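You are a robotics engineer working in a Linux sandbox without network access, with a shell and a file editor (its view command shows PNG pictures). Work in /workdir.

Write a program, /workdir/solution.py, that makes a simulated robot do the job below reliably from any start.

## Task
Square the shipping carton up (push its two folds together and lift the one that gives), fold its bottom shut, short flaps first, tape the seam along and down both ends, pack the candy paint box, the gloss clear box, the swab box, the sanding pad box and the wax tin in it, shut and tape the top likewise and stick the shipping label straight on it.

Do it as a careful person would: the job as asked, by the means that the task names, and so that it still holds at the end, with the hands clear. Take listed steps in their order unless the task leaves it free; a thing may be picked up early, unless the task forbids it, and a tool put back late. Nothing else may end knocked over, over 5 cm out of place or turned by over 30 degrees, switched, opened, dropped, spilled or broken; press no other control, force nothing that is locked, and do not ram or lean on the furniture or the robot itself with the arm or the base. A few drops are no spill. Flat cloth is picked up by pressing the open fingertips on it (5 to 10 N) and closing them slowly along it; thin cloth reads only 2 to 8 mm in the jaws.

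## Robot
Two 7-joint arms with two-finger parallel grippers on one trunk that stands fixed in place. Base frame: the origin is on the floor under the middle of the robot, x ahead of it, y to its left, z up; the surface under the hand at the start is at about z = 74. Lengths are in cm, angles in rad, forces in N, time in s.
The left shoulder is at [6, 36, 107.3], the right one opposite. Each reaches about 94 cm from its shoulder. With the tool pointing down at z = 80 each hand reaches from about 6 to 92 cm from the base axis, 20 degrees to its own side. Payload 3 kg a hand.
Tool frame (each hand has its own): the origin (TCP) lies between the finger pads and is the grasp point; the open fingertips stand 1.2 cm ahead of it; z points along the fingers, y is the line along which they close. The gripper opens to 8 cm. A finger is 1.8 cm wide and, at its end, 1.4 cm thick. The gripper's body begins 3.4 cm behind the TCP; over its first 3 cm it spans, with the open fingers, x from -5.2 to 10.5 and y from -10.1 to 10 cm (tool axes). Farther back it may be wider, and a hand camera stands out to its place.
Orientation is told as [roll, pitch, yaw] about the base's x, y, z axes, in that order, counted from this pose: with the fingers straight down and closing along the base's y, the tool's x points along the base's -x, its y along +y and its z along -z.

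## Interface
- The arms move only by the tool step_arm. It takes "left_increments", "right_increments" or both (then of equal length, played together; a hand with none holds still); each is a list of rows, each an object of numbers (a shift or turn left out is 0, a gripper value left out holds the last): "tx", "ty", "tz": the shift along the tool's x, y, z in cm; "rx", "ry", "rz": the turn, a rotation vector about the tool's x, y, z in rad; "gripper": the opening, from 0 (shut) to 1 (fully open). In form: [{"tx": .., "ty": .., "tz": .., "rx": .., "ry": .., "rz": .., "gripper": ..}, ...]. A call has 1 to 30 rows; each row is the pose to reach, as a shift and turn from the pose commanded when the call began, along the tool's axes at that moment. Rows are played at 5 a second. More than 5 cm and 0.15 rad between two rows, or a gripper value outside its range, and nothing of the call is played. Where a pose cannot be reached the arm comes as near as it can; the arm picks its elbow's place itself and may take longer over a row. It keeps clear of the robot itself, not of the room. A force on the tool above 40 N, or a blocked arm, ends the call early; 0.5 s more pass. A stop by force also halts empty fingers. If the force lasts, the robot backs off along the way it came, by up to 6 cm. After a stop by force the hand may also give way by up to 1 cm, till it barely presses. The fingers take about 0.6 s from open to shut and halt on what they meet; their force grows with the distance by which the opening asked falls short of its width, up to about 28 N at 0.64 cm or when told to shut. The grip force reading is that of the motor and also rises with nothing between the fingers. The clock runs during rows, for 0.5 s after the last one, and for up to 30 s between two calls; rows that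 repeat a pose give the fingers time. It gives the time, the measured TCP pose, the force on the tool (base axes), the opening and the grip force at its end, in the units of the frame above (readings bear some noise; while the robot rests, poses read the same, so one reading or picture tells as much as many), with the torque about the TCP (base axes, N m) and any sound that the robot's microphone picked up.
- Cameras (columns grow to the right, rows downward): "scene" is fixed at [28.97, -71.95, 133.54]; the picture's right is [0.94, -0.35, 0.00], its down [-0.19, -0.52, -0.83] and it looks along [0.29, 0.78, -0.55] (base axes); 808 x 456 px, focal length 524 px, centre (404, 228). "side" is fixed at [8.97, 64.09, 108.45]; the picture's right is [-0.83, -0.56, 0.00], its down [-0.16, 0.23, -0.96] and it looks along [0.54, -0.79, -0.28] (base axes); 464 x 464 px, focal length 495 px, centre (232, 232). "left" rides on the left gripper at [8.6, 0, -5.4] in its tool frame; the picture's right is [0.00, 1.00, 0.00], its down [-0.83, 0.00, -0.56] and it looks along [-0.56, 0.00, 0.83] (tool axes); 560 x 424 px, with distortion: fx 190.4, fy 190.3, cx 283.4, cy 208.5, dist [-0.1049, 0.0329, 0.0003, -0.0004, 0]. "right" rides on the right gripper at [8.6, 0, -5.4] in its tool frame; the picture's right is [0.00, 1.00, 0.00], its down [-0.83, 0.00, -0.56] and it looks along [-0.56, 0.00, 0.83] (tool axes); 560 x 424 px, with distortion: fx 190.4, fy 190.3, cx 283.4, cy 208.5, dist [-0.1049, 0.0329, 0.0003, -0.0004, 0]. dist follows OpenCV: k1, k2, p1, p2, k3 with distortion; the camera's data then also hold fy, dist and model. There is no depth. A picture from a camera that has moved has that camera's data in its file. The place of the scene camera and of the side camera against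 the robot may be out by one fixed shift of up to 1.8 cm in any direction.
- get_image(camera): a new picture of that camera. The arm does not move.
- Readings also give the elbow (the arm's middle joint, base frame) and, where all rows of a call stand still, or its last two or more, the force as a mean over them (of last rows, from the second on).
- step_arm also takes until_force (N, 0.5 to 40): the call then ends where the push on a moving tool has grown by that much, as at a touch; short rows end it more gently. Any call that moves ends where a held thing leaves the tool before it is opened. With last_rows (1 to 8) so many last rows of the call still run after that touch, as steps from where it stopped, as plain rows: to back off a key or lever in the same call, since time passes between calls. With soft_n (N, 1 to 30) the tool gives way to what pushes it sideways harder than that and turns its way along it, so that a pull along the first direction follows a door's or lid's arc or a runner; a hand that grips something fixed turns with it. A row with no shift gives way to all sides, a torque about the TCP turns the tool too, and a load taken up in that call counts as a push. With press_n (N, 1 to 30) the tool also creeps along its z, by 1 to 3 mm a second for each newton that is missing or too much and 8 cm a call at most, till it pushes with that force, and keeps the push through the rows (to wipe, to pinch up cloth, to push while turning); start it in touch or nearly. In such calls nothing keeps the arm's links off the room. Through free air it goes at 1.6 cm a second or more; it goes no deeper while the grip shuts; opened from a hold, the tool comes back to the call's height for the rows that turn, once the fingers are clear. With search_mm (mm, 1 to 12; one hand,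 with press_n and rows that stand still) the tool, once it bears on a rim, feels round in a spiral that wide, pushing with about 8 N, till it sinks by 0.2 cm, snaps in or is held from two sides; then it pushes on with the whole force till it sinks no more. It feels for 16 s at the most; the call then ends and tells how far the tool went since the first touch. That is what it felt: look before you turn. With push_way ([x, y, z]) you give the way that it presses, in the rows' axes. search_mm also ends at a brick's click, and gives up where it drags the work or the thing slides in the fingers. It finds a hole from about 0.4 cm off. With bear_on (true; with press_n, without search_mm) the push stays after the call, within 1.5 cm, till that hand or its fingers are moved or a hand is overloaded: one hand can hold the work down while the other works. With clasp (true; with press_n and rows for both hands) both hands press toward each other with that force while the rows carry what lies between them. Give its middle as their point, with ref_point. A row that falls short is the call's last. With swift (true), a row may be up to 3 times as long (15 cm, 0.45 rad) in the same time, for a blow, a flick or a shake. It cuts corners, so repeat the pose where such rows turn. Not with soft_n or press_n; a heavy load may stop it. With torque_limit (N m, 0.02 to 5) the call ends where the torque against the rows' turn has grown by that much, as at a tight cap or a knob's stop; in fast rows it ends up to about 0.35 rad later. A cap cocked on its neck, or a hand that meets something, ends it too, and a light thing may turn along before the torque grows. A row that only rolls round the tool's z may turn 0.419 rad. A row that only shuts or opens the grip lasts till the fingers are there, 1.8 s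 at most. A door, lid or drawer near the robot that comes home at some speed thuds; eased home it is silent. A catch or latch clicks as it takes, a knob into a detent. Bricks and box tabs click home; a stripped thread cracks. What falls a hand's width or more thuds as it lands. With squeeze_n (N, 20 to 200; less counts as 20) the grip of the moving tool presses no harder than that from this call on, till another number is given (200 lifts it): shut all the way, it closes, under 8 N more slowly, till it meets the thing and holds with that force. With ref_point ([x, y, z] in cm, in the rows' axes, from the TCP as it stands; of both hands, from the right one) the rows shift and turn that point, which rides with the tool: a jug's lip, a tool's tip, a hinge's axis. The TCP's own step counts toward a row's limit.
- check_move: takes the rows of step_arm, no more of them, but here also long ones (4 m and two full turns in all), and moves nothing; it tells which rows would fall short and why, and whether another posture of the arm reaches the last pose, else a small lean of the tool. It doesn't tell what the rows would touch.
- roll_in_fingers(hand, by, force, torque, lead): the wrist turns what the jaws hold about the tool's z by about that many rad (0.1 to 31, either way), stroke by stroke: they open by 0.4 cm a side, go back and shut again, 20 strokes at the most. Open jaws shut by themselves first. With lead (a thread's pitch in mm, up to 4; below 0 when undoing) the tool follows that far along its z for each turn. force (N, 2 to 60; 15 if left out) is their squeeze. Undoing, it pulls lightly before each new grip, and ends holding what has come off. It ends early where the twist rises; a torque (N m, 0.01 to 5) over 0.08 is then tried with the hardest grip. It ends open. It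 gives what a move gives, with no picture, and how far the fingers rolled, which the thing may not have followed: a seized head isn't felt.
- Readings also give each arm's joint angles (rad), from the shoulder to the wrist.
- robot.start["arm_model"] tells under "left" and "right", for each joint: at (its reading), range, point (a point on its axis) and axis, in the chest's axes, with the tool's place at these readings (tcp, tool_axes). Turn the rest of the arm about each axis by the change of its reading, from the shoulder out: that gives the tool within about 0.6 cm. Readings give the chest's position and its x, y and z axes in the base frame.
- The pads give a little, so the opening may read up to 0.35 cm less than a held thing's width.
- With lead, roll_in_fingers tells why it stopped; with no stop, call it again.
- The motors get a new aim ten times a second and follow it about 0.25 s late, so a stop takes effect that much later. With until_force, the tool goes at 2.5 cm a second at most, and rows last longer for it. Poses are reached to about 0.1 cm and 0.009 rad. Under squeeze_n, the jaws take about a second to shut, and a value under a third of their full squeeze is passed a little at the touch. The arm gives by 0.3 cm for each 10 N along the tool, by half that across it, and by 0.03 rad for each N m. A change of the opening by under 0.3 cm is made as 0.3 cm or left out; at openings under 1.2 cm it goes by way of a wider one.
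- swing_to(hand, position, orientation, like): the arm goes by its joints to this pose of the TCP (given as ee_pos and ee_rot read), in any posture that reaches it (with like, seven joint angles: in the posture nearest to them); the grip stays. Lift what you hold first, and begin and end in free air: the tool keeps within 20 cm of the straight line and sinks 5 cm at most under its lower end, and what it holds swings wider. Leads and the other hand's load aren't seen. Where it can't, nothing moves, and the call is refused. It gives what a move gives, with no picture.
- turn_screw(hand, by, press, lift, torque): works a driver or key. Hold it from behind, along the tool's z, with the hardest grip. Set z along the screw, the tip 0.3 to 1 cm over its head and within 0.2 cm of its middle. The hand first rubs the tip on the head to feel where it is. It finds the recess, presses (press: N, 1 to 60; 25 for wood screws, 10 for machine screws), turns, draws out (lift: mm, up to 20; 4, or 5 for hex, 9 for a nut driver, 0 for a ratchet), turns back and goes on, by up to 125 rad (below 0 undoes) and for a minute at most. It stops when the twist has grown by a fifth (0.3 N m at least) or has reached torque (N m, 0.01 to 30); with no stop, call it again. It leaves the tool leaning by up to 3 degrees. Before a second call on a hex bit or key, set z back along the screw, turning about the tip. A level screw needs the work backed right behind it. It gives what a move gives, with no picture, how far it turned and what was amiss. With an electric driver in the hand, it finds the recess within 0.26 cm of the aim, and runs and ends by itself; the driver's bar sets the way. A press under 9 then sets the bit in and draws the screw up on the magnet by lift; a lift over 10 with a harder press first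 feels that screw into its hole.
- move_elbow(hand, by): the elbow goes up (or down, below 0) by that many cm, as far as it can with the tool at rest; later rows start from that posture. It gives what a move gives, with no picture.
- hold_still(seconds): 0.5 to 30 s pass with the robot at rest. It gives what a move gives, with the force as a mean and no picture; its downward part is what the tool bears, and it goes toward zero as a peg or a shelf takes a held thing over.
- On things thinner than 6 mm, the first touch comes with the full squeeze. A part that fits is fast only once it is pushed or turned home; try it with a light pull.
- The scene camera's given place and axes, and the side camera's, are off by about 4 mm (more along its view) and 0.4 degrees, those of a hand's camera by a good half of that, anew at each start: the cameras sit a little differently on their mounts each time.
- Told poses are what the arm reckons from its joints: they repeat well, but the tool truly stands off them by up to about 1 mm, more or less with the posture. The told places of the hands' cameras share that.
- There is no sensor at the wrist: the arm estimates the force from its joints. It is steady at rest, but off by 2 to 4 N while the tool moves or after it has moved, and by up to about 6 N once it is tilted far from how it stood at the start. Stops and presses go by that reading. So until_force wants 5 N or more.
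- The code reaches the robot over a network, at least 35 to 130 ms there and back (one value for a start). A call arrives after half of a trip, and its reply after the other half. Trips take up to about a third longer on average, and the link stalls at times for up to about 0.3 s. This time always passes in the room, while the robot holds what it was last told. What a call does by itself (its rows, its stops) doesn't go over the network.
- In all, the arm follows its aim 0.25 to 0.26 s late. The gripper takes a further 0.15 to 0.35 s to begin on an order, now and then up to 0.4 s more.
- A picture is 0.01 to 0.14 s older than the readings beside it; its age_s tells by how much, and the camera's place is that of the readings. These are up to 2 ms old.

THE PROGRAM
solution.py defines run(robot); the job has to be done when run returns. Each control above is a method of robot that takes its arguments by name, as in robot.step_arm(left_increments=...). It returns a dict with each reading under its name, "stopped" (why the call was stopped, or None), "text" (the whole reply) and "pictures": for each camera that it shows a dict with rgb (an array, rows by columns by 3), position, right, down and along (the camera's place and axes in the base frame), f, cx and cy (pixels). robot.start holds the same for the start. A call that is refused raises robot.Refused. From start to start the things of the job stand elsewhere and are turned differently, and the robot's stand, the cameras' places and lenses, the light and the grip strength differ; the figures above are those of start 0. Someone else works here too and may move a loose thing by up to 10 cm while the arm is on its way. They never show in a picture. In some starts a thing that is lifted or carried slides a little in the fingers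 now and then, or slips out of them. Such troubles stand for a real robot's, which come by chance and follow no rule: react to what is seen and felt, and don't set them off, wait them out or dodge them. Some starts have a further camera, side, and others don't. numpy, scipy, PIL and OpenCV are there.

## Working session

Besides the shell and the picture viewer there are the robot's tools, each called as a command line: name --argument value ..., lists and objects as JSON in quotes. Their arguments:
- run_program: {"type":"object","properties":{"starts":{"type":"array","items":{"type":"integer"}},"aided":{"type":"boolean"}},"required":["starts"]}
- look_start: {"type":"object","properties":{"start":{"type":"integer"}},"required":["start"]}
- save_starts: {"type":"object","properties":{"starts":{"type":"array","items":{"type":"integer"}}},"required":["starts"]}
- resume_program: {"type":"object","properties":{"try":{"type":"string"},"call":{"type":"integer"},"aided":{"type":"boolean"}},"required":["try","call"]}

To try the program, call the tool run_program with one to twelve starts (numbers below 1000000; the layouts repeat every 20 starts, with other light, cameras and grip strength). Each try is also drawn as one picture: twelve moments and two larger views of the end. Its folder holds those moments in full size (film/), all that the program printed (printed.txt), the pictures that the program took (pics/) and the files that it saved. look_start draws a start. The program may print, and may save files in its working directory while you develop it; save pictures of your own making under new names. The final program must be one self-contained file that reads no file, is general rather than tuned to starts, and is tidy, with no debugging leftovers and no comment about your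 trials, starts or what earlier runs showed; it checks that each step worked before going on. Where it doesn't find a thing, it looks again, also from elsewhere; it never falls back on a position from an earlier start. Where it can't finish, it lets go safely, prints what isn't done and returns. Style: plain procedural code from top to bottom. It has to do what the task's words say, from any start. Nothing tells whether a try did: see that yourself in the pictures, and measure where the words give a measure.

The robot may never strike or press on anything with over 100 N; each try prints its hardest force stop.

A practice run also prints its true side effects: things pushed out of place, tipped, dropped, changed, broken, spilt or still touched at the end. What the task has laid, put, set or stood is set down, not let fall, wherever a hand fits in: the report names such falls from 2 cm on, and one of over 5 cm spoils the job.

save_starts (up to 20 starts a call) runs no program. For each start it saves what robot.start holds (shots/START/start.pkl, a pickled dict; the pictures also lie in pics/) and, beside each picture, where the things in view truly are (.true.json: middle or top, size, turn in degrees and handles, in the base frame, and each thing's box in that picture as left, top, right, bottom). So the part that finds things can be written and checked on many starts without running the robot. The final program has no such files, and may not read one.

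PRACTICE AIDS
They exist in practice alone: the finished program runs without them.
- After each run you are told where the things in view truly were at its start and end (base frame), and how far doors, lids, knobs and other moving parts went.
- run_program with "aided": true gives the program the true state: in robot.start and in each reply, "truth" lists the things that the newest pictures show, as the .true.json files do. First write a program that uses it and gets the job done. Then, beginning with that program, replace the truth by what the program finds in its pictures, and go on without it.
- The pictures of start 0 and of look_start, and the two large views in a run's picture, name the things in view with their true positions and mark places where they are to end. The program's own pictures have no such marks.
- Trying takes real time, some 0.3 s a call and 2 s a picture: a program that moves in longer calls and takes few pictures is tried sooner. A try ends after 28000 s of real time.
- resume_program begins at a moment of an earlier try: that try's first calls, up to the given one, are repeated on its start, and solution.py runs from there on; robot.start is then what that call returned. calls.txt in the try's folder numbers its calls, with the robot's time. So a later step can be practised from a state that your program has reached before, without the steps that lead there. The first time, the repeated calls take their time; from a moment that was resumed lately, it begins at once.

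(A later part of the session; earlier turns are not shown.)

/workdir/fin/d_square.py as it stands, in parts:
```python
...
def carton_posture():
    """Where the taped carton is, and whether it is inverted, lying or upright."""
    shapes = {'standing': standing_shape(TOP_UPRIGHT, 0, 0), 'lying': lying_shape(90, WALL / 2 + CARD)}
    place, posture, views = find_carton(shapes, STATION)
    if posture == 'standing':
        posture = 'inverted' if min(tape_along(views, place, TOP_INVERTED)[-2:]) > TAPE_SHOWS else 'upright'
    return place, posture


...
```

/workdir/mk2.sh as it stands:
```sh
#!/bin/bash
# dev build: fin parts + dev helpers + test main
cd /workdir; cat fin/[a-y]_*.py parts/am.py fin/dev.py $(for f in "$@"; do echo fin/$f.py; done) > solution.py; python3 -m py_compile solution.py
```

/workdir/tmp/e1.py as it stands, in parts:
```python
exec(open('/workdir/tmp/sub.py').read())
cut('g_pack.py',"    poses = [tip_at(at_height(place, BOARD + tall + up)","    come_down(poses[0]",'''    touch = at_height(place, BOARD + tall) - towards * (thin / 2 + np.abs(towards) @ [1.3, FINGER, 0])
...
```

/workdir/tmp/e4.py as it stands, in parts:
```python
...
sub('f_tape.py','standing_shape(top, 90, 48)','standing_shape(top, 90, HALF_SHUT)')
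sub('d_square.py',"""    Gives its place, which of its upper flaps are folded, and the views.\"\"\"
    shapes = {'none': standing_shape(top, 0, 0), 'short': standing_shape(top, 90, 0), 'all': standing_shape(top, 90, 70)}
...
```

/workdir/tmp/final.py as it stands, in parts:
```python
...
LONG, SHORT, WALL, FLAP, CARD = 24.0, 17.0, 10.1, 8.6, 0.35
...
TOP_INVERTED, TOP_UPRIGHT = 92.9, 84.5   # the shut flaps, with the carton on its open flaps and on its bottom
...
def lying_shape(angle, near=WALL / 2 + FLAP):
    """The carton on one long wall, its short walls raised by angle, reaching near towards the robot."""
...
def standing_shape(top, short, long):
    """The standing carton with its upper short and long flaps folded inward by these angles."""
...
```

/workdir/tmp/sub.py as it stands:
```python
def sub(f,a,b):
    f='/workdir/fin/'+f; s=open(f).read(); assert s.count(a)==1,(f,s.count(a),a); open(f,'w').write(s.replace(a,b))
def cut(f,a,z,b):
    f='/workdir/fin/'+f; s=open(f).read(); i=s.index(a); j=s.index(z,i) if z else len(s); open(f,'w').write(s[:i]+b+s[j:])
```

```bash
cd /workdir && python3 - <<'E'
exec(open('/workdir/tmp/sub.py').read())
sub('d_square.py',"""    shapes = {'standing': standing_shape(TOP_UPRIGHT, 0, 0), 'lying': lying_shape(90, WALL / 2 + CARD)}""",
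"""    shapes = {'standing': standing_shape(TOP_INVERTED, 90, 90), 'lying': lying_shape(90, WALL / 2 + CARD)}""")
E
./mk2.sh
```

```text
(no output)
```

run_program --starts '[23,29,30,31,32,34]' --aided true

```text
start 23: the program ran to its end; ended at 1319 s after 643 calls; force stops 0; side effects: none; picture: runs/091_start23/film.png
truly, at the start (base frame, cm): shipping carton middle [46.2, -11.1, 74.2], turned -90.0 degrees; candy paint box middle [38.7, 23.3, 76.7], turned 7.0 degrees; shipping carton inside top [41.8, -11.1, 82.8], turned -90.0 degrees; gloss clear box middle [54.6, 25.4, 76.7], turned 7.0 degrees; swab box middle [38.5, 13.2, 75.9], turned 7.0 degrees; sanding pad box middle [49.7, 14.7, 76.3], turned 7.0 degrees; wax tin middle [60.0, 16.0, 76.1], turned -83.0 degrees; shipping label middle [67.9, -29.1, 81.5], turned -97.0 degrees; shipping carton back top flap middle [55.8, -28.0, 75.2], turned to 0.0 degrees (shut 90.0, open 0.0); label feeder middle [70.5, -29.4, 77.7], turned -97.0 degrees; shipping carton back wall middle [46.4, -28.1, 75.2], turned to 178.0 degrees (shut 90.0, open 0.0); shipping carton right wall middle [46.4, -31.6, 74.5], turned to 2.0 degrees (shut 90.0, open 0.0); shipping carton front top flap middle [55.6, -11.0, 74.2], turned to 0.0 degrees (shut 90.0, open 0.0); goods board middle [48.3, 19.0, 74.4], turned -83.0 degrees; shipping carton left top flap middle [55.2, -7.5, 74.9], turned to 0.0 degrees (shut 90.0, open 0.0); red tape gun middle [50.7, -47.6, 76.9], turned 4.0 degrees
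truly, at the end (base frame, cm): shipping carton middle [58.7, -5.6, 79.2], turned -91.0 degrees; candy paint box middle [53.0, -3.2, 76.5], turned 0.0 degrees; shipping carton inside top [50.0, -5.5, 74.8], turned -91.0 degrees; gloss clear box middle [47.6, -7.5, 76.4], turned 0.0 degrees; swab box middle [54.2, -5.3, 79.5], turned -1.0 degrees; sanding pad box middle [45.4, -5.8, 79.9], turned -2.0 degrees; wax tin middle [53.2, -5.3, 81.9], turned -4.0 degrees; shipping label middle [46.0, -8.0, 84.5], turned 0.0 degrees; shipping carton right top flap middle [49.9, -13.4, 83.9], turned to 89.9 degrees (shut 90.0, open 0.0); shipping carton left top flap middle [50.2, 2.3, 83.9], turned to 89.9 degrees (shut 90.0, open 0.0); shipping carton back top flap middle [45.7, -5.6, 84.3], turned to 90.1 degrees (shut 90.0, open 0.0); shipping carton front top flap middle [54.4, -5.5, 84.3], turned to 90.2 degrees (shut 90.0, open 0.0); shipping carton right wall middle [49.9, -17.8, 79.2], turned to 89.2 degrees (shut 90.0, open 0.0); shipping carton left wall middle [50.2, 6.6, 79.2], turned to 89.2 degrees (shut 90.0, open 0.0); shipping carton back wall middle [41.3, -5.6, 79.2], turned to 90.8 degrees (shut 90.0, open 0.0); shipping carton left bottom flap middle [50.2, 2.3, 74.5], turned to 89.7 degrees (shut 90.0, open 0.0)
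truly, parts that move: shipping carton back top flap turns from 90 (shut) to 0 (open) degrees: 0 at the start, 0 to 90.3 on the way, 90.1 at the end; shipping carton back wall turns from 90 (shut) to 0 (open) degrees: 178 at the start, 45.1 to 178 on the way, 90.8 at the end; shipping carton right wall turns from 90 (shut) to 0 (open) degrees: 2 at the start, 2 to 134.9 on the way, 89.2 at the end; shipping carton front top flap turns from 90 (shut) to 0 (open) degrees: 0 at the start, 0 to 90.3 on the way, 90.2 at the end; shipping carton left top flap turns from 90 (shut) to 0 (open) degrees: 0 at the start, 0 to 147.5 on the way, 89.9 at the end; shipping carton right bottom flap turns from 90 (shut) to 0 (open) degrees: -0 at the start, -0 to 143.8 on the way, 89.7 at the end; shipping carton back bottom flap turns from 90 (shut) to 0 (open) degrees: 0 at the start, 0 to 90.4 on the way, 90 at the end; shipping carton left bottom flap turns from 90 (shut) to 0 (open) degrees: 0 at the start, 0 to 151.2 on the way, 89.7 at the end
The carton is packed, taped and labelled.

start 29: the program ran to its end; ended at 1444 s after 706 calls; force stops 0; side effects: none; picture: runs/091_start29/film.png
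truly, at the start (base frame, cm): shipping carton middle [44.2, -4.5, 74.2], turned -88.0 degrees; candy paint box middle [38.6, 24.5, 76.7], turned 2.0 degrees; shipping carton inside top [39.7, -4.7, 82.8], turned -88.0 degrees; gloss clear box middle [54.5, 25.1, 76.7], turned 2.0 degrees; swab box middle [37.4, 14.4, 75.9], turned 2.0 degrees; sanding pad box middle [48.7, 14.9, 76.3], turned 2.0 degrees; wax tin middle [59.1, 15.3, 76.1], turned -88.0 degrees; shipping label middle [69.8, -27.3, 81.5], turned -103.0 degrees; shipping carton back top flap middle [54.2, -21.2, 75.2], turned to 0.0 degrees (shut 90.0, open 0.0); shipping carton right top flap middle [53.9, -24.7, 74.5], turned to -0.0 degrees (shut 90.0, open 0.0); shipping carton back wall middle [44.8, -21.5, 75.2], turned to 178.0 degrees (shut 90.0, open 0.0); shipping carton right wall middle [44.9, -25.0, 74.5], turned to 2.0 degrees (shut 90.0, open 0.0); shipping carton back bottom flap middle [35.4, -21.8, 75.2], turned to 0.0 degrees (shut 90.0, open 0.0); shipping carton right bottom flap middle [35.9, -25.3, 74.5], turned to -0.0 degrees (shut 90.0, open 0.0); label feeder middle [72.3, -27.9, 77.7], turned -103.0 degrees; red tape gun middle [50.5, -44.7, 76.9], turned 4.0 degrees
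truly, at the end (base frame, cm): shipping carton middle [58.8, -5.8, 79.2], turned -92.0 degrees; candy paint box middle [52.8, -3.5, 76.5], turned 0.0 degrees; shipping carton inside top [50.1, -5.6, 74.8], turned -92.0 degrees; gloss clear box middle [47.8, -7.9, 76.4], turned 0.0 degrees; swab box middle [54.2, -5.5, 79.5], turned 0.0 degrees; sanding pad box middle [45.7, -6.1, 79.9], turned -1.0 degrees; wax tin middle [52.8, -5.7, 81.9], turned -8.0 degrees; shipping label middle [46.1, -8.0, 84.5], turned 0.0 degrees; shipping carton right top flap middle [49.8, -13.7, 83.9], turned to 90.8 degrees (shut 90.0, open 0.0); shipping carton left top flap middle [50.5, 2.0, 83.9], turned to 89.9 degrees (shut 90.0, open 0.0); shipping carton back top flap middle [45.8, -6.0, 84.3], turned to 90.1 degrees (shut 90.0, open 0.0); shipping carton front top flap middle [54.5, -5.7, 84.3], turned to 90.2 degrees (shut 90.0, open 0.0); shipping carton right wall middle [49.8, -18.0, 79.2], turned to 88.0 degrees (shut 90.0, open 0.0); shipping carton left wall middle [50.4, 6.3, 79.2], turned to 88.0 degrees (shut 90.0, open 0.0); shipping carton back wall middle [41.4, -5.9, 79.2], turned to 92.0 degrees (shut 90.0, open 0.0); shipping carton right bottom flap middle [49.8, -13.7, 74.5], turned to 89.7 degrees (shut 90.0, open 0.0)
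truly, parts that move: shipping carton back top flap turns from 90 (shut) to 0 (open) degrees: 0 at the start, -0.3 to 90.3 on the way, 90.1 at the end; shipping carton right top flap turns from 90 (shut) to 0 (open) degrees: -0 at the start, -0 to 149.5 on the way, 90.8 at the end; shipping carton back wall turns from 90 (shut) to 0 (open) degrees: 178 at the start, 45 to 178 on the way, 92 at the end; shipping carton right wall turns from 90 (shut) to 0 (open) degrees: 2 at the start, 2 to 135 on the way, 88 at the end; shipping carton back bottom flap turns from 90 (shut) to 0 (open) degrees: 0 at the start, 0 to 90.3 on the way, 90 at the end; shipping carton right bottom flap turns from 90 (shut) to 0 (open) degrees: -0 at the start, -0 to 150.3 on the way, 89.7 at the end; shipping carton left bottom flap turns from 90 (shut) to 0 (open) degrees: 0 at the start, 0 to 146.7 on the way, 89.7 at the end; shipping carton left wall turns from 90 (shut) to 0 (open) degrees: 2 at the start, 2 to 135 on the way, 88 at the end
Trouble while trying to pack the candy paint box: a move ended early: stopped in row 4 (left hand): the force on the tool changed by as much as was asked; the commanded pose now lies on the row's line, as far along as the tool got
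Trouble while trying to stick the label on: the label was lost from sight
The carton is packed, taped and labelled.

start 30: the program ran to its end; ended at 1490 s after 590 calls; force stops 2, the hardest at 41 N; side effects: none; picture: runs/091_start30/film.png
truly, at the start (base frame, cm): shipping carton middle [44.8, -7.5, 74.2], turned -96.0 degrees; candy paint box middle [41.8, 25.5, 76.7], turned -7.0 degrees; shipping carton inside top [40.4, -7.1, 82.8], turned -96.0 degrees; gloss clear box middle [57.7, 23.5, 76.7], turned -7.0 degrees; swab box middle [39.1, 15.7, 75.9], turned -7.0 degrees; sanding pad box middle [50.3, 14.3, 76.3], turned -7.0 degrees; wax tin middle [60.6, 13.1, 76.1], turned -97.0 degrees; shipping label middle [66.9, -27.2, 81.5], turned -95.0 degrees; shipping carton front top flap middle [54.1, -8.5, 74.2], turned to 0.0 degrees (shut 90.0, open 0.0); shipping carton back top flap middle [52.4, -25.4, 75.2], turned to 0.0 degrees (shut 90.0, open 0.0); shipping carton back wall middle [43.1, -24.4, 75.2], turned to 178.0 degrees (shut 90.0, open 0.0); shipping carton left top flap middle [54.1, -4.9, 74.9], turned to 0.0 degrees (shut 90.0, open 0.0); shipping carton left wall middle [45.2, -4.0, 74.9], turned to 2.0 degrees (shut 90.0, open 0.0); shipping carton front bottom flap middle [35.5, -6.5, 74.2], turned to 0.0 degrees (shut 90.0, open 0.0); shipping carton back bottom flap middle [33.7, -23.4, 75.2], turned to 0.0 degrees (shut 90.0, open 0.0); shipping carton left bottom flap middle [36.2, -3.1, 74.9], turned to 0.0 degrees (shut 90.0, open 0.0)
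truly, at the end (base frame, cm): shipping carton middle [44.7, -10.9, 74.2], turned -90.0 degrees; candy paint box middle [41.8, 25.5, 76.7], turned -7.0 degrees; shipping carton inside top [40.3, -10.9, 82.8], turned -90.0 degrees; gloss clear box middle [57.7, 23.5, 76.7], turned -7.0 degrees; swab box middle [39.1, 15.7, 75.9], turned -7.0 degrees; sanding pad box middle [50.3, 14.3, 76.3], turned -7.0 degrees; wax tin middle [60.6, 13.1, 76.1], turned -97.0 degrees; shipping label middle [66.9, -27.2, 81.5], turned -95.0 degrees; shipping carton back wall middle [44.7, -24.0, 85.3], turned to 140.6 degrees (shut 90.0, open 0.0); shipping carton back top flap middle [54.1, -24.0, 85.4], turned to -0.5 degrees (shut 90.0, open 0.0); red tape gun middle [51.0, -46.3, 76.9], turned -7.0 degrees; shipping carton right wall middle [44.7, -29.6, 79.6], turned to 39.4 degrees (shut 90.0, open 0.0); shipping carton right top flap middle [53.7, -29.5, 79.6], turned to 0.5 degrees (shut 90.0, open 0.0); shipping carton back bottom flap middle [35.4, -24.0, 85.3], turned to 0.4 degrees (shut 90.0, open 0.0); shipping carton right bottom flap middle [35.7, -29.5, 79.6], turned to 0.0 degrees (shut 90.0, open 0.0); goods board middle [50.1, 18.9, 74.4], turned -97.0 degrees
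truly, parts that move: shipping carton front top flap turns from 90 (shut) to 0 (open) degrees: 0 at the start, 0 to 0.9 on the way, 0.7 at the end; shipping carton back top flap turns from 90 (shut) to 0 (open) degrees: 0 at the start, -1.2 to 0 on the way, -0.5 at the end; shipping carton back wall turns from 90 (shut) to 0 (open) degrees: 178 at the start, 79.5 to 178 on the way, 140.6 at the end; shipping carton left top flap turns from 90 (shut) to 0 (open) degrees: 0 at the start, -0.5 to 0 on the way, -0.5 at the end; shipping carton left wall turns from 90 (shut) to 0 (open) degrees: 2 at the start, 2 to 100.5 on the way, 39.4 at the end; shipping carton front bottom flap turns from 90 (shut) to 0 (open) degrees: 0 at the start, 0 to 3.1 on the way, 0.6 at the end; shipping carton back bottom flap turns from 90 (shut) to 0 (open) degrees: 0 at the start, -1.2 to 0.4 on the way, 0.4 at the end; shipping carton left bottom flap turns from 90 (shut) to 0 (open) degrees: 0 at the start, -2.6 to 0.1 on the way, -0.4 at the end
Trouble while trying to square the carton up: the carton would not stay square
Trouble while trying to square the carton up: the carton would not stay square
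Trouble while trying to square the carton up: a move ended early: stopped in row 5 (right hand): the force on the tool changed by as much as was asked; the commanded pose now lies on the row's line, as far along as the tool got
Trouble while trying to square the carton up: a move ended early: stopped in row 5 (right hand): the force on the tool changed by as much as was asked; the commanded pose now lies on the row's line, as far along as the tool got
Trouble while trying to square the carton up: a move ended early: stopped in row 5 (right hand): the force on the tool changed by as much as was asked; the commanded pose now lies on the row's line, as far along as the tool got
Trouble while trying to square the carton up: a move ended early: stopped in row 5 (right hand): the force on the tool changed by as much as was asked; the commanded pose now lies on the row's line, as far along as the tool got
Trouble while trying to square the carton up: a move ended early: stopped in row 13 (right hand): the force on the tool passed its limit at 41 N (the readings are from after the stop); the commanded pose is now the measured one
Trouble while trying to square the carton up: a move ended early: stopped in row 12 (right hand): the force on the tool passed its limit at 40 N (the readings are from after the stop); the commanded pose is now the measured one
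Not done: square the carton up; stand it on its top flaps; fold the bottom shut; tape the bottom; turn the carton over; pack the candy paint box; pack the gloss clear box; pack the swab box; pack the sanding pad box; pack the wax tin; fold the top shut; tape the top; stick the label on.

start 31: the program ran to its end; ended at 1321 s after 643 calls; force stops 0; side effects: none; picture: runs/091_start31/film.png
truly, at the start (base frame, cm): shipping carton middle [45.3, -7.9, 74.2], turned -100.0 degrees; candy paint box middle [39.6, 23.3, 76.7], turned 8.0 degrees; shipping carton inside top [40.9, -7.1, 82.8], turned -100.0 degrees; gloss clear box middle [55.4, 25.5, 76.7], turned 8.0 degrees; swab box middle [39.5, 13.2, 75.9], turned 8.0 degrees; sanding pad box middle [50.7, 14.8, 76.3], turned 8.0 degrees; wax tin middle [61.0, 16.3, 76.1], turned -82.0 degrees; shipping label middle [68.3, -27.9, 81.5], turned -104.0 degrees; goods board middle [49.2, 19.1, 74.4], turned -82.0 degrees; shipping carton front top flap middle [54.5, -9.6, 74.2], turned to 0.0 degrees (shut 90.0, open 0.0); shipping carton left top flap middle [54.8, -6.1, 74.9], turned to 0.0 degrees (shut 90.0, open 0.0); shipping carton back top flap middle [51.5, -26.3, 75.2], turned to 0.0 degrees (shut 90.0, open 0.0); shipping carton left wall middle [45.9, -4.4, 74.9], turned to 2.0 degrees (shut 90.0, open 0.0); shipping carton back wall middle [42.2, -24.6, 75.2], turned to 178.0 degrees (shut 90.0, open 0.0); label feeder middle [70.9, -28.5, 77.7], turned -104.0 degrees; shipping carton left bottom flap middle [37.1, -2.8, 74.9], turned to 0.0 degrees (shut 90.0, open 0.0)
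truly, at the end (base frame, cm): shipping carton middle [58.8, -5.8, 79.2], turned -90.0 degrees; candy paint box middle [53.1, -3.4, 76.5], turned 0.0 degrees; shipping carton inside top [50.2, -5.7, 74.8], turned -90.0 degrees; gloss clear box middle [47.5, -7.8, 76.4], turned 0.0 degrees; swab box middle [54.4, -5.5, 79.5], turned -1.0 degrees; sanding pad box middle [45.4, -6.2, 79.9], turned -1.0 degrees; wax tin middle [52.9, -5.6, 81.9], turned -9.0 degrees; shipping label middle [45.9, -8.6, 84.5], turned 0.0 degrees; shipping carton right top flap middle [50.1, -13.7, 83.9], turned to 90.0 degrees (shut 90.0, open 0.0); shipping carton left top flap middle [50.2, 2.0, 83.9], turned to 90.1 degrees (shut 90.0, open 0.0); shipping carton back top flap middle [45.8, -5.9, 84.3], turned to 90.1 degrees (shut 90.0, open 0.0); shipping carton front top flap middle [54.5, -5.8, 84.3], turned to 90.2 degrees (shut 90.0, open 0.0); shipping carton left wall middle [50.2, 6.4, 79.2], turned to 89.4 degrees (shut 90.0, open 0.0); shipping carton right wall middle [50.1, -18.0, 79.2], turned to 89.4 degrees (shut 90.0, open 0.0); shipping carton back wall middle [41.5, -5.9, 79.2], turned to 90.6 degrees (shut 90.0, open 0.0); shipping carton right bottom flap middle [50.1, -13.7, 74.5], turned to 89.7 degrees (shut 90.0, open 0.0)
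truly, parts that move: shipping carton front top flap turns from 90 (shut) to 0 (open) degrees: 0 at the start, -0.2 to 90.3 on the way, 90.2 at the end; shipping carton left top flap turns from 90 (shut) to 0 (open) degrees: 0 at the start, 0 to 148.2 on the way, 90.1 at the end; shipping carton back top flap turns from 90 (shut) to 0 (open) degrees: 0 at the start, 0 to 90.3 on the way, 90.1 at the end; shipping carton left wall turns from 90 (shut) to 0 (open) degrees: 2 at the start, 2 to 135 on the way, 89.4 at the end; shipping carton back wall turns from 90 (shut) to 0 (open) degrees: 178 at the start, 45 to 178 on the way, 90.6 at the end; shipping carton left bottom flap turns from 90 (shut) to 0 (open) degrees: 0 at the start, 0 to 150.2 on the way, 89.7 at the end; shipping carton front bottom flap turns from 90 (shut) to 0 (open) degrees: 0 at the start, 0 to 90.4 on the way, 90 at the end; shipping carton right bottom flap turns from 90 (shut) to 0 (open) degrees: -0 at the start, -0 to 142.5 on the way, 89.7 at the end
The carton is packed, taped and labelled.

start 32: the program ran to its end; ended at 1325 s after 644 calls; force stops 0; side effects: none; picture: runs/091_start32/film.png
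truly, at the start (base frame, cm): shipping carton middle [46.5, -9.3, 74.2], turned -91.0 degrees; candy paint box middle [39.0, 25.2, 76.7], turned 2.0 degrees; shipping carton inside top [42.1, -9.2, 82.8], turned -91.0 degrees; gloss clear box middle [55.0, 25.7, 76.7], turned 2.0 degrees; swab box middle [37.8, 15.2, 75.9], turned 2.0 degrees; sanding pad box middle [49.1, 15.5, 76.3], turned 2.0 degrees; wax tin middle [59.5, 15.8, 76.1], turned -88.0 degrees; shipping label middle [68.6, -28.7, 81.5], turned -83.0 degrees; goods board middle [48.2, 20.0, 74.4], turned -88.0 degrees; shipping carton back top flap middle [55.7, -26.4, 75.2], turned to 0.0 degrees (shut 90.0, open 0.0); label feeder middle [71.2, -28.3, 77.7], turned -83.0 degrees; shipping carton back wall middle [46.3, -26.3, 75.2], turned to 178.0 degrees (shut 90.0, open 0.0); shipping carton right wall middle [46.2, -29.8, 74.5], turned to 2.0 degrees (shut 90.0, open 0.0); red tape gun middle [50.1, -45.5, 76.9], turned 4.0 degrees; shipping carton front top flap middle [55.9, -9.4, 74.2], turned to 0.0 degrees (shut 90.0, open 0.0); shipping carton back bottom flap middle [36.9, -26.2, 75.2], turned to 0.0 degrees (shut 90.0, open 0.0)
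truly, at the end (base frame, cm): shipping carton middle [58.8, -5.5, 79.2], turned -91.0 degrees; candy paint box middle [53.3, -3.1, 76.5], turned 0.0 degrees; shipping carton inside top [50.1, -5.3, 74.8], turned -91.0 degrees; gloss clear box middle [47.7, -7.5, 76.4], turned -1.0 degrees; swab box middle [54.5, -5.3, 79.5], turned -1.0 degrees; sanding pad box middle [45.5, -5.8, 79.9], turned -1.0 degrees; wax tin middle [53.1, -5.2, 81.9], turned -10.0 degrees; shipping label middle [46.1, -8.1, 84.5], turned 0.0 degrees; shipping carton right top flap middle [49.8, -13.3, 83.9], turned to 90.2 degrees (shut 90.0, open 0.0); shipping carton left top flap middle [50.3, 2.4, 83.9], turned to 89.9 degrees (shut 90.0, open 0.0); shipping carton back top flap middle [45.7, -5.6, 84.3], turned to 90.1 degrees (shut 90.0, open 0.0); shipping carton front top flap middle [54.4, -5.4, 84.3], turned to 90.2 degrees (shut 90.0, open 0.0); shipping carton right wall middle [49.8, -17.7, 79.2], turned to 88.6 degrees (shut 90.0, open 0.0); shipping carton left wall middle [50.3, 6.7, 79.2], turned to 88.6 degrees (shut 90.0, open 0.0); shipping carton back wall middle [41.4, -5.5, 79.2], turned to 91.4 degrees (shut 90.0, open 0.0); shipping carton right bottom flap middle [49.8, -13.3, 74.5], turned to 89.7 degrees (shut 90.0, open 0.0)
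truly, parts that move: shipping carton back top flap turns from 90 (shut) to 0 (open) degrees: 0 at the start, 0 to 90.3 on the way, 90.1 at the end; shipping carton back wall turns from 90 (shut) to 0 (open) degrees: 178 at the start, 45 to 178 on the way, 91.4 at the end; shipping carton right wall turns from 90 (shut) to 0 (open) degrees: 2 at the start, 2 to 135 on the way, 88.6 at the end; shipping carton front top flap turns from 90 (shut) to 0 (open) degrees: 0 at the start, 0 to 90.3 on the way, 90.2 at the end; shipping carton back bottom flap turns from 90 (shut) to 0 (open) degrees: 0 at the start, 0 to 90.3 on the way, 90 at the end; shipping carton right bottom flap turns from 90 (shut) to 0 (open) degrees: -0 at the start, -0 to 153.4 on the way, 89.7 at the end; shipping carton left bottom flap turns from 90 (shut) to 0 (open) degrees: 0 at the start, 0 to 146.3 on the way, 89.7 at the end; shipping carton left wall turns from 90 (shut) to 0 (open) degrees: 2 at the start, 2 to 135 on the way, 88.6 at the end
The carton is packed, taped and labelled.

start 34: the program ran to its end; ended at 2010 s after 931 calls; force stops 1, the hardest at 40 N; side effects: none; picture: runs/091_start34/film.png
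truly, at the start (base frame, cm): shipping carton middle [48.1, -6.5, 74.2], turned -90.0 degrees; candy paint box middle [40.6, 25.0, 76.7], turned 0.0 degrees; shipping carton inside top [43.6, -6.5, 82.8], turned -90.0 degrees; gloss clear box middle [56.6, 25.0, 76.7], turned 0.0 degrees; swab box middle [39.1, 15.0, 75.9], turned 0.0 degrees; sanding pad box middle [50.4, 15.0, 76.3], turned 0.0 degrees; wax tin middle [60.8, 15.0, 76.1], turned -90.0 degrees; shipping label middle [69.0, -28.0, 81.5], turned -90.0 degrees; shipping carton back top flap middle [57.5, -23.5, 75.2], turned to 0.0 degrees (shut 90.0, open 0.0); shipping carton back wall middle [48.1, -23.5, 75.2], turned to 178.0 degrees (shut 90.0, open 0.0); shipping carton right top flap middle [57.1, -27.0, 74.5], turned to -0.0 degrees (shut 90.0, open 0.0); shipping carton right wall middle [48.1, -27.0, 74.5], turned to 2.0 degrees (shut 90.0, open 0.0); label feeder middle [71.6, -28.0, 77.7], turned -90.0 degrees; shipping carton back bottom flap middle [38.7, -23.5, 75.2], turned to 0.0 degrees (shut 90.0, open 0.0); shipping carton right bottom flap middle [39.1, -27.0, 74.5], turned to -0.0 degrees (shut 90.0, open 0.0); red tape gun middle [50.6, -46.0, 76.9], turned 5.0 degrees
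truly, at the end (base frame, cm): shipping carton middle [58.7, -5.1, 79.2], turned -90.0 degrees; candy paint box middle [53.0, -3.0, 76.5], turned 1.0 degrees; shipping carton inside top [50.1, -5.1, 74.8], turned -90.0 degrees; gloss clear box middle [47.8, -7.5, 76.5], turned 1.0 degrees; swab box middle [54.3, -4.9, 79.5], turned 0.0 degrees; sanding pad box middle [45.5, -5.8, 79.9], turned -1.0 degrees; wax tin middle [53.2, -5.0, 81.9], turned -10.0 degrees; shipping label middle [46.0, -8.0, 84.5], turned 0.0 degrees; shipping carton right top flap middle [49.9, -13.3, 83.9], turned to 90.0 degrees (shut 90.0, open 0.0); shipping carton left top flap middle [50.2, 2.5, 83.9], turned to 89.9 degrees (shut 90.0, open 0.0); shipping carton back top flap middle [45.7, -5.7, 84.3], turned to 90.1 degrees (shut 90.0, open 0.0); shipping carton front top flap middle [54.4, -5.1, 84.3], turned to 90.2 degrees (shut 90.0, open 0.0); shipping carton right wall middle [50.0, -17.6, 79.2], turned to 87.7 degrees (shut 90.0, open 0.0); shipping carton left wall middle [50.1, 6.8, 79.2], turned to 87.7 degrees (shut 90.0, open 0.0); shipping carton back wall middle [41.4, -5.7, 79.2], turned to 92.3 degrees (shut 90.0, open 0.0); shipping carton right bottom flap middle [49.9, -13.3, 74.5], turned to 89.7 degrees (shut 90.0, open 0.0)
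truly, parts that move: shipping carton back top flap turns from 90 (shut) to 0 (open) degrees: 0 at the start, 0 to 90.3 on the way, 90.1 at the end; shipping carton back wall turns from 90 (shut) to 0 (open) degrees: 178 at the start, 45 to 178 on the way, 92.3 at the end; shipping carton right top flap turns from 90 (shut) to 0 (open) degrees: -0 at the start, -0.1 to 148.2 on the way, 90 at the end; shipping carton right wall turns from 90 (shut) to 0 (open) degrees: 2 at the start, 2 to 135 on the way, 87.7 at the end; shipping carton back bottom flap turns from 90 (shut) to 0 (open) degrees: 0 at the start, 0 to 90.3 on the way, 90 at the end; shipping carton right bottom flap turns from 90 (shut) to 0 (open) degrees: -0 at the start, -0 to 147.1 on the way, 89.7 at the end; shipping carton left bottom flap turns from 90 (shut) to 0 (open) degrees: 0 at the start, 0 to 150.2 on the way, 89.7 at the end; shipping carton front bottom flap turns from 90 (shut) to 0 (open) degrees: 0 at the start, 0 to 90.3 on the way, 90 at the end
The tape gun does not lie flat: a move ended early: stopped in row 2 (right hand): the force on the tool changed by as much as was asked; the commanded pose now lies on the row's line, as far along as the tool got
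Trouble while trying to tape the bottom: a swing ended early: stopped (right hand): the held thing left the tool; the commanded pose is now the measured one
Trouble while trying to pack the candy paint box: a move ended early: stopped in row 5 (left hand): the force on the tool changed by as much as was asked; the commanded pose now lies on the row's line, as far along as the tool got
Trouble while trying to pack the sanding pad box: a move ended early: stopped in row 1 (left hand): the held thing left the tool; the commanded pose is now the measured one
The carton is packed, taped and labelled.
```

```bash
cd /workdir; head -60 runs/091_start30/log.txt | cut -c1-230
```

```text
## square the carton up 0.0 call  
 v2 the carton 0 [43.8,-16.2,-6.1] q .43 .30 .22 .18 .18 .17 .12 .18 err [-0.2,-0.3,-0.1] [2.0] bB=0 bT=0 fB=0 fT=0 lB=0 lT=0
 v4 the carton 0 [44.3,-15.2,0.1] q .44 .30 .26 .27 .24 .24 .21 .28 err [-0.2,-0.3,0.1] [2.0] bB=0 bT=0 fB=0 fT=0 lB=0 lT=0
pinch 27.05 1.16 L[-0.8,28.9,7.0] R[0.4,-26.0,-0.4]
 v6 the carton 40 [44.3,-24.4,-0.5] q .19 .30 .39 .31 .24 .29 .27 .25 err [-0.2,0.7,-0.5] [39.0] bB=0 bT=0 lB=0 lT=0 rB=-0 rT=-0
 v8 the carton 30 [44.3,-25.3,-0.7] q .27 .38 .29 .28 .25 .24 .26 .26 err [-0.2,-0.1,-0.7] [27.6] bB=0 bT=0 fB=0 fT=1 lB=0 lT=0
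 v10 the carton 30 [44.5,-25.2,0.0] q .28 .33 .30 .28 .26 .24 .26 .23 err [0.0,0.0,0.0] [24.8] bB=0 bT=-0 fB=0 fT=1 lB=0 lT=0
 v12 the carton 30 [44.5,-25.2,0.1] q .28 .32 .29 .28 .25 .24 .25 .22 err [0.0,0.0,0.1] [24.7] bB=0 bT=-1 fB=0 fT=1 lB=0 lT=0
 v14 the carton 30 [44.5,-25.1,0.1] q .27 .34 .29 .28 .25 .23 .26 .22 err [-0.0,-0.0,0.1] [26.1] bB=0 bT=-1 fB=0 fT=1 lB=0 lT=0
 v16 the carton 30 [44.6,-25.1,0.5] q .28 .31 .29 .28 .25 .23 .25 .26 err [-0.1,0.0,-0.5] [24.3] bB=0 bT=-1 fB=0 fT=1 lB=0 lT=0
EXC square_up:raise Trouble('the carton would not stay square') < attempt:step(*arguments) Trouble('the carton would not stay square')
    461.4 left [44.63, 1.19, 101.47] [-1.08, 0.84, 1.63, 2.61, -0.17, 0.16, -1.03] w4.39 right [44.53, -35.02, 103.01] [-0.33, -0.47, 0.3, 2.64, 0.32, 0.98, 1.33] w4.39 L[0.3,-0.7,-2.9] R[-1.7,-0.7,1.0] 
## square the carton up 482.3 call  
 v18 the carton 30 [44.6,-25.1,0.7] q .28 .31 .30 .28 .25 .23 .25 .26 err [-0.1,0.0,-0.3] [24.3] bB=0 bT=-1 fB=0 fT=1 lB=0 lT=0
 v20 the carton 30 [44.7,-25.1,1.0] q .28 .31 .29 .27 .25 .23 .25 .25 err [-0.1,-0.1,0.0] [24.2] bB=0 bT=-1 fB=0 fT=1 lB=0 lT=0
 v22 the carton 30 [44.8,-25.0,1.3] q .29 .32 .30 .27 .25 .23 .24 .25 err [0.0,-0.0,0.3] [24.1] bB=0 bT=-1 fB=0 fT=1 lB=0 lT=0
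 v24 the carton 30 [44.8,-25.1,1.6] q .29 .32 .29 .26 .25 .22 .24 .25 err [-0.1,0.0,-0.4] [24.1] bB=0 bT=-1 fB=0 fT=1 lB=0 lT=0
 v26 the carton 30 [44.8,-25.0,1.6] q .29 .32 .29 .26 .24 .21 .24 .25 err [-0.1,-0.0,-0.4] [23.9] bB=0 bT=-1 fB=0 fT=1 lB=0 lT=0
 v28 the carton 30 [44.8,-24.9,1.9] q .29 .32 .29 .26 .24 .21 .24 .24 err [-0.1,0.1,-0.1] [23.8] bB=0 bT=-1 fB=0 fT=1 lB=0 lT=0
 v30 the carton 30 [44.8,-24.8,2.0] q .28 .36 .29 .26 .23 .21 .24 .25 err [-0.1,-0.1,0.0] [27.2] bB=0 bT=-1 fB=0 fT=1 lB=0 lT=0
 v32 the carton 30 [44.9,-24.4,2.1] q .30 .41 .31 .27 .23 .22 .26 .19 err [-0.1,-0.1,0.1] [29.5] bB=0 bT=-1 fB=0 fT=1 lB=0 lT=0
EXC square_up:raise Trouble('the carton would not stay square') < attempt:step(*arguments) Trouble('the carton would not stay square')
    979.0 left [44.89, 1.95, 101.41] [-1.11, 0.85, 1.64, 2.61, -0.13, 0.17, -1.07] w4.39 right [44.91, -34.22, 102.97] [-0.31, -0.45, 0.3, 2.62, 0.32, 0.98, 1.35] w4.39 L[1.1,-1.1,-2.5] R[-1.3,-0.7,-1.2] 
## square the carton up 999.8 call  
 v34 the carton 30 [45.0,-24.3,2.0] q .30 .31 .30 .27 .22 .22 .24 .19 err [-0.1,-0.1,0.0] [25.1] bB=0 bT=-1 fB=0 fT=1 lB=0 lT=0
 v36 the carton 0 [44.9,-24.4,1.7] q .30 .28 .29 .26 .22 .21 .22 .19 err [-0.2,-0.3,-0.3] [22.5] bB=0 bT=-1 fB=0 fT=1 lB=0 lT=0
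!! stopped in row 5 (right hand): the force on the tool changed by as much as was asked; the commanded pose now lies on the row's line, as far along as the tool got []
EXC follow:raise Trouble('a move ended early: ' + (stop or 'o < slide_flat:follow([hands(0, 1)], step=2.5, until_force=15) < square_up:slide_flat(place) < attempt:step(*arguments) Trouble("a move ended early: stopped in row 5 (rig
    1090.1 left [42.52, -10.27, 79.59] [0.55, 0.61, 0.34, 2.04, -0.36, 0.56, -0.39] w4.39 right [43.24, -34.54, 80.35] [-0.48, 0.18, 0.42, 2.79, -0.39, 0.19, 1.86] w4.39 L[0.0,1.9,0.6] R[0.2,1.1,5.3] 
## square the carton up 1104.2 call  
 v38 the carton 0 [44.9,-23.7,2.4] q .32 .26 .29 .25 .20 .19 .21 .18 err [-0.3,-0.3,-0.6] [20.9] bB=-1 bT=-1 fB=1 fT=0 lB=-1 lT=0
!! stopped in row 5 (right hand): the force on the tool changed by as much as was asked; the commanded pose now lies on the row's line, as far along as the tool got []
EXC follow:raise Trouble('a move ended early: ' + (stop or 'o < slide_flat:follow([hands(0, 1)], step=2.5, until_force=15) < square_up:slide_flat(place) < attempt:step(*arguments) Trouble("a move ended early: stopped in row 5 (rig
    1133.1 left [42.35, -9.79, 79.74] [0.55, 0.59, 0.34, 2.07, -0.36, 0.54, -0.38] w4.39 right [43.24, -33.65, 80.3] [-0.46, 0.19, 0.42, 2.78, -0.4, 0.2, 1.87] w4.39 L[0.5,0.3,-1.0] R[-0.2,2.2,5.1] 
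## square the carton up 1147.3 call  
 v40 the carton 0 [44.8,-23.1,2.9] q .31 .23 .27 .23 .19 .17 .21 .16 err [-0.3,-0.3,-1.1] [20.4] bB=-1 bT=-1 fB=1 fT=0 lB=-1 lT=0
!! stopped in row 5 (right hand): the force on the tool changed by as much as was asked; the commanded pose now lies on the row's line, as far along as the tool got []
EXC follow:raise Trouble('a move ended early: ' + (stop or 'o < slide_flat:follow([hands(0, 1)], step=2.5, until_force=15) < square_up:slide_flat(place) < attempt:step(*arguments) Trouble("a move ended early: stopped in row 5 (rig
    1175.3 left [42.22, -9.37, 79.81] [0.54, 0.58, 0.34, 2.08, -0.36, 0.53, -0.38] w4.39 right [43.07, -33.09, 80.19] [-0.45, 0.19, 0.43, 2.78, -0.4, 0.2, 1.88] w4.39 L[1.0,0.4,-0.9] R[-1.4,0.0,5.8] 
## square the carton up 1190.2 call  
 v42 the carton 0 [44.8,-22.6,3.3] q .32 .24 .27 .23 .19 .17 .15 .22 err [-0.2,-0.2,-0.7] [19.7] bB=-1 bT=-1 fB=1 fT=0 lB=-1 lT=0
!! stopped in row 5 (right hand): the force on the tool changed by as much as was asked; the commanded pose now lies on the row's line, as far along as the tool got []
EXC follow:raise Trouble('a move ended early: ' + (stop or 'o < slide_flat:follow([hands(0, 1)], step=2.5, until_force=15) < square_up:slide_flat(place) < attempt:step(*arguments) Trouble("a move ended early: stopped in row 5 (rig
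    1220.8 left [41.89, -8.83, 79.47] [0.56, 0.57, 0.32, 2.1, -0.35, 0.52, -0.38] w4.39 right [43.53, -32.6, 80.07] [-0.42, 0.2, 0.41, 2.77, -0.42, 0.19, 1.9] w4.36 L[0.8,0.9,-0.5] R[-2.4,2.1,6.4] 
## square the carton up 1235.6 call  
 v44 the carton 0 [44.8,-22.2,3.5] q .32 .24 .27 .22 .18 .16 .16 .22 err [-0.1,-0.3,-0.5] [19.1] bB=-1 bT=-1 fB=1 fT=0 lB=-1 lT=0
 v46 the carton 0 [44.9,-14.0,3.8] q .45 .25 .20 .20 .18 .20 .13 .23 err [-0.0,-0.3,0.8] [2.0] bB=0 bT=-1 fB=1 fT=1 lB=-1 lT=-0
 v48 the carton 0 [44.6,-15.0,0.0] q .45 .30 .26 .27 .24 .26 .17 .28 err [-0.2,-0.3,0.0] [2.0] bB=0 bT=-1 fB=1 fT=1 lB=-0 lT=-0
pinch 26.75 1.0 L[-1.2,27.4,5.4] R[0.3,-27.0,1.9]
 v50 the carton 40 [44.6,-24.3,-0.5] q .20 .29 .40 .33 .25 .30 .27 .25 err [-0.1,0.8,-0.5] [39.8] bB=0 bT=-0 lB=-0 lT=-0 rB=0 rT=1
!! stopped in row 13 (right hand): the force on the tool passed its limit at 41 N (the readings are from after the stop); the commanded pose is now the measured one []
EXC follow:raise Trouble('a move ended early: ' + (stop or 'o < overfold:follow([hands(angle, 0.2, np.interp(angle, [105, 1 < square_up:overfold(corner_of(place, angle), angle - 5) < attempt:step(*arguments) Trouble('a move ended 
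    1406.6 left [44.84, -4.13, 90.07] [-0.62, 0.94, 1.2, 2.5, -0.23, -0.1, -1.09] w4.39 right [45.03, -31.4, 92.11] [-0.29, -0.19, 0.34, 2.71, 0.64, 0.7, 1.1] w4.39 L[0.2,3.0,0.0] R[-0.2,-4.7,1.5] 
## square the carton up 1429.8 call  
 v52 the carton 40 [44.6,-21.3,-0.8] q .22 .27 .40 .33 .28 .27 .26 .24 err [-0.1,0.9,-0.8] [39.5] bB=0 bT=-0 lB=-0 lT=-0 rB=0
!! stopped in row 12 (right hand): the force on the tool passed its limit at 40 N (the readings are from after the stop); the commanded pose is now the measured one []
EXC follow:raise Trouble('a move ended early: ' + (stop or 'o < overfold:follow([hands(angle, 0.2, np.interp(angle, [105, 1 < square_up:overfold(corner_of(place, angle), angle - 5) < attempt:step(*arguments) Trouble('a move ended 
    1467.2 left [44.83, -1.31, 89.15] [-0.7, 0.96, 1.22, 2.55, -0.13, -0.1, -1.25] w4.39 right [44.84, -28.69, 92.12] [-0.29, -0.2, 0.43, 2.72, 0.63, 0.66, 1.19] w4.39 L[-0.2,2.3,0.3] R[-0.3,-5.0,1.0] 
## end 1490.1
```

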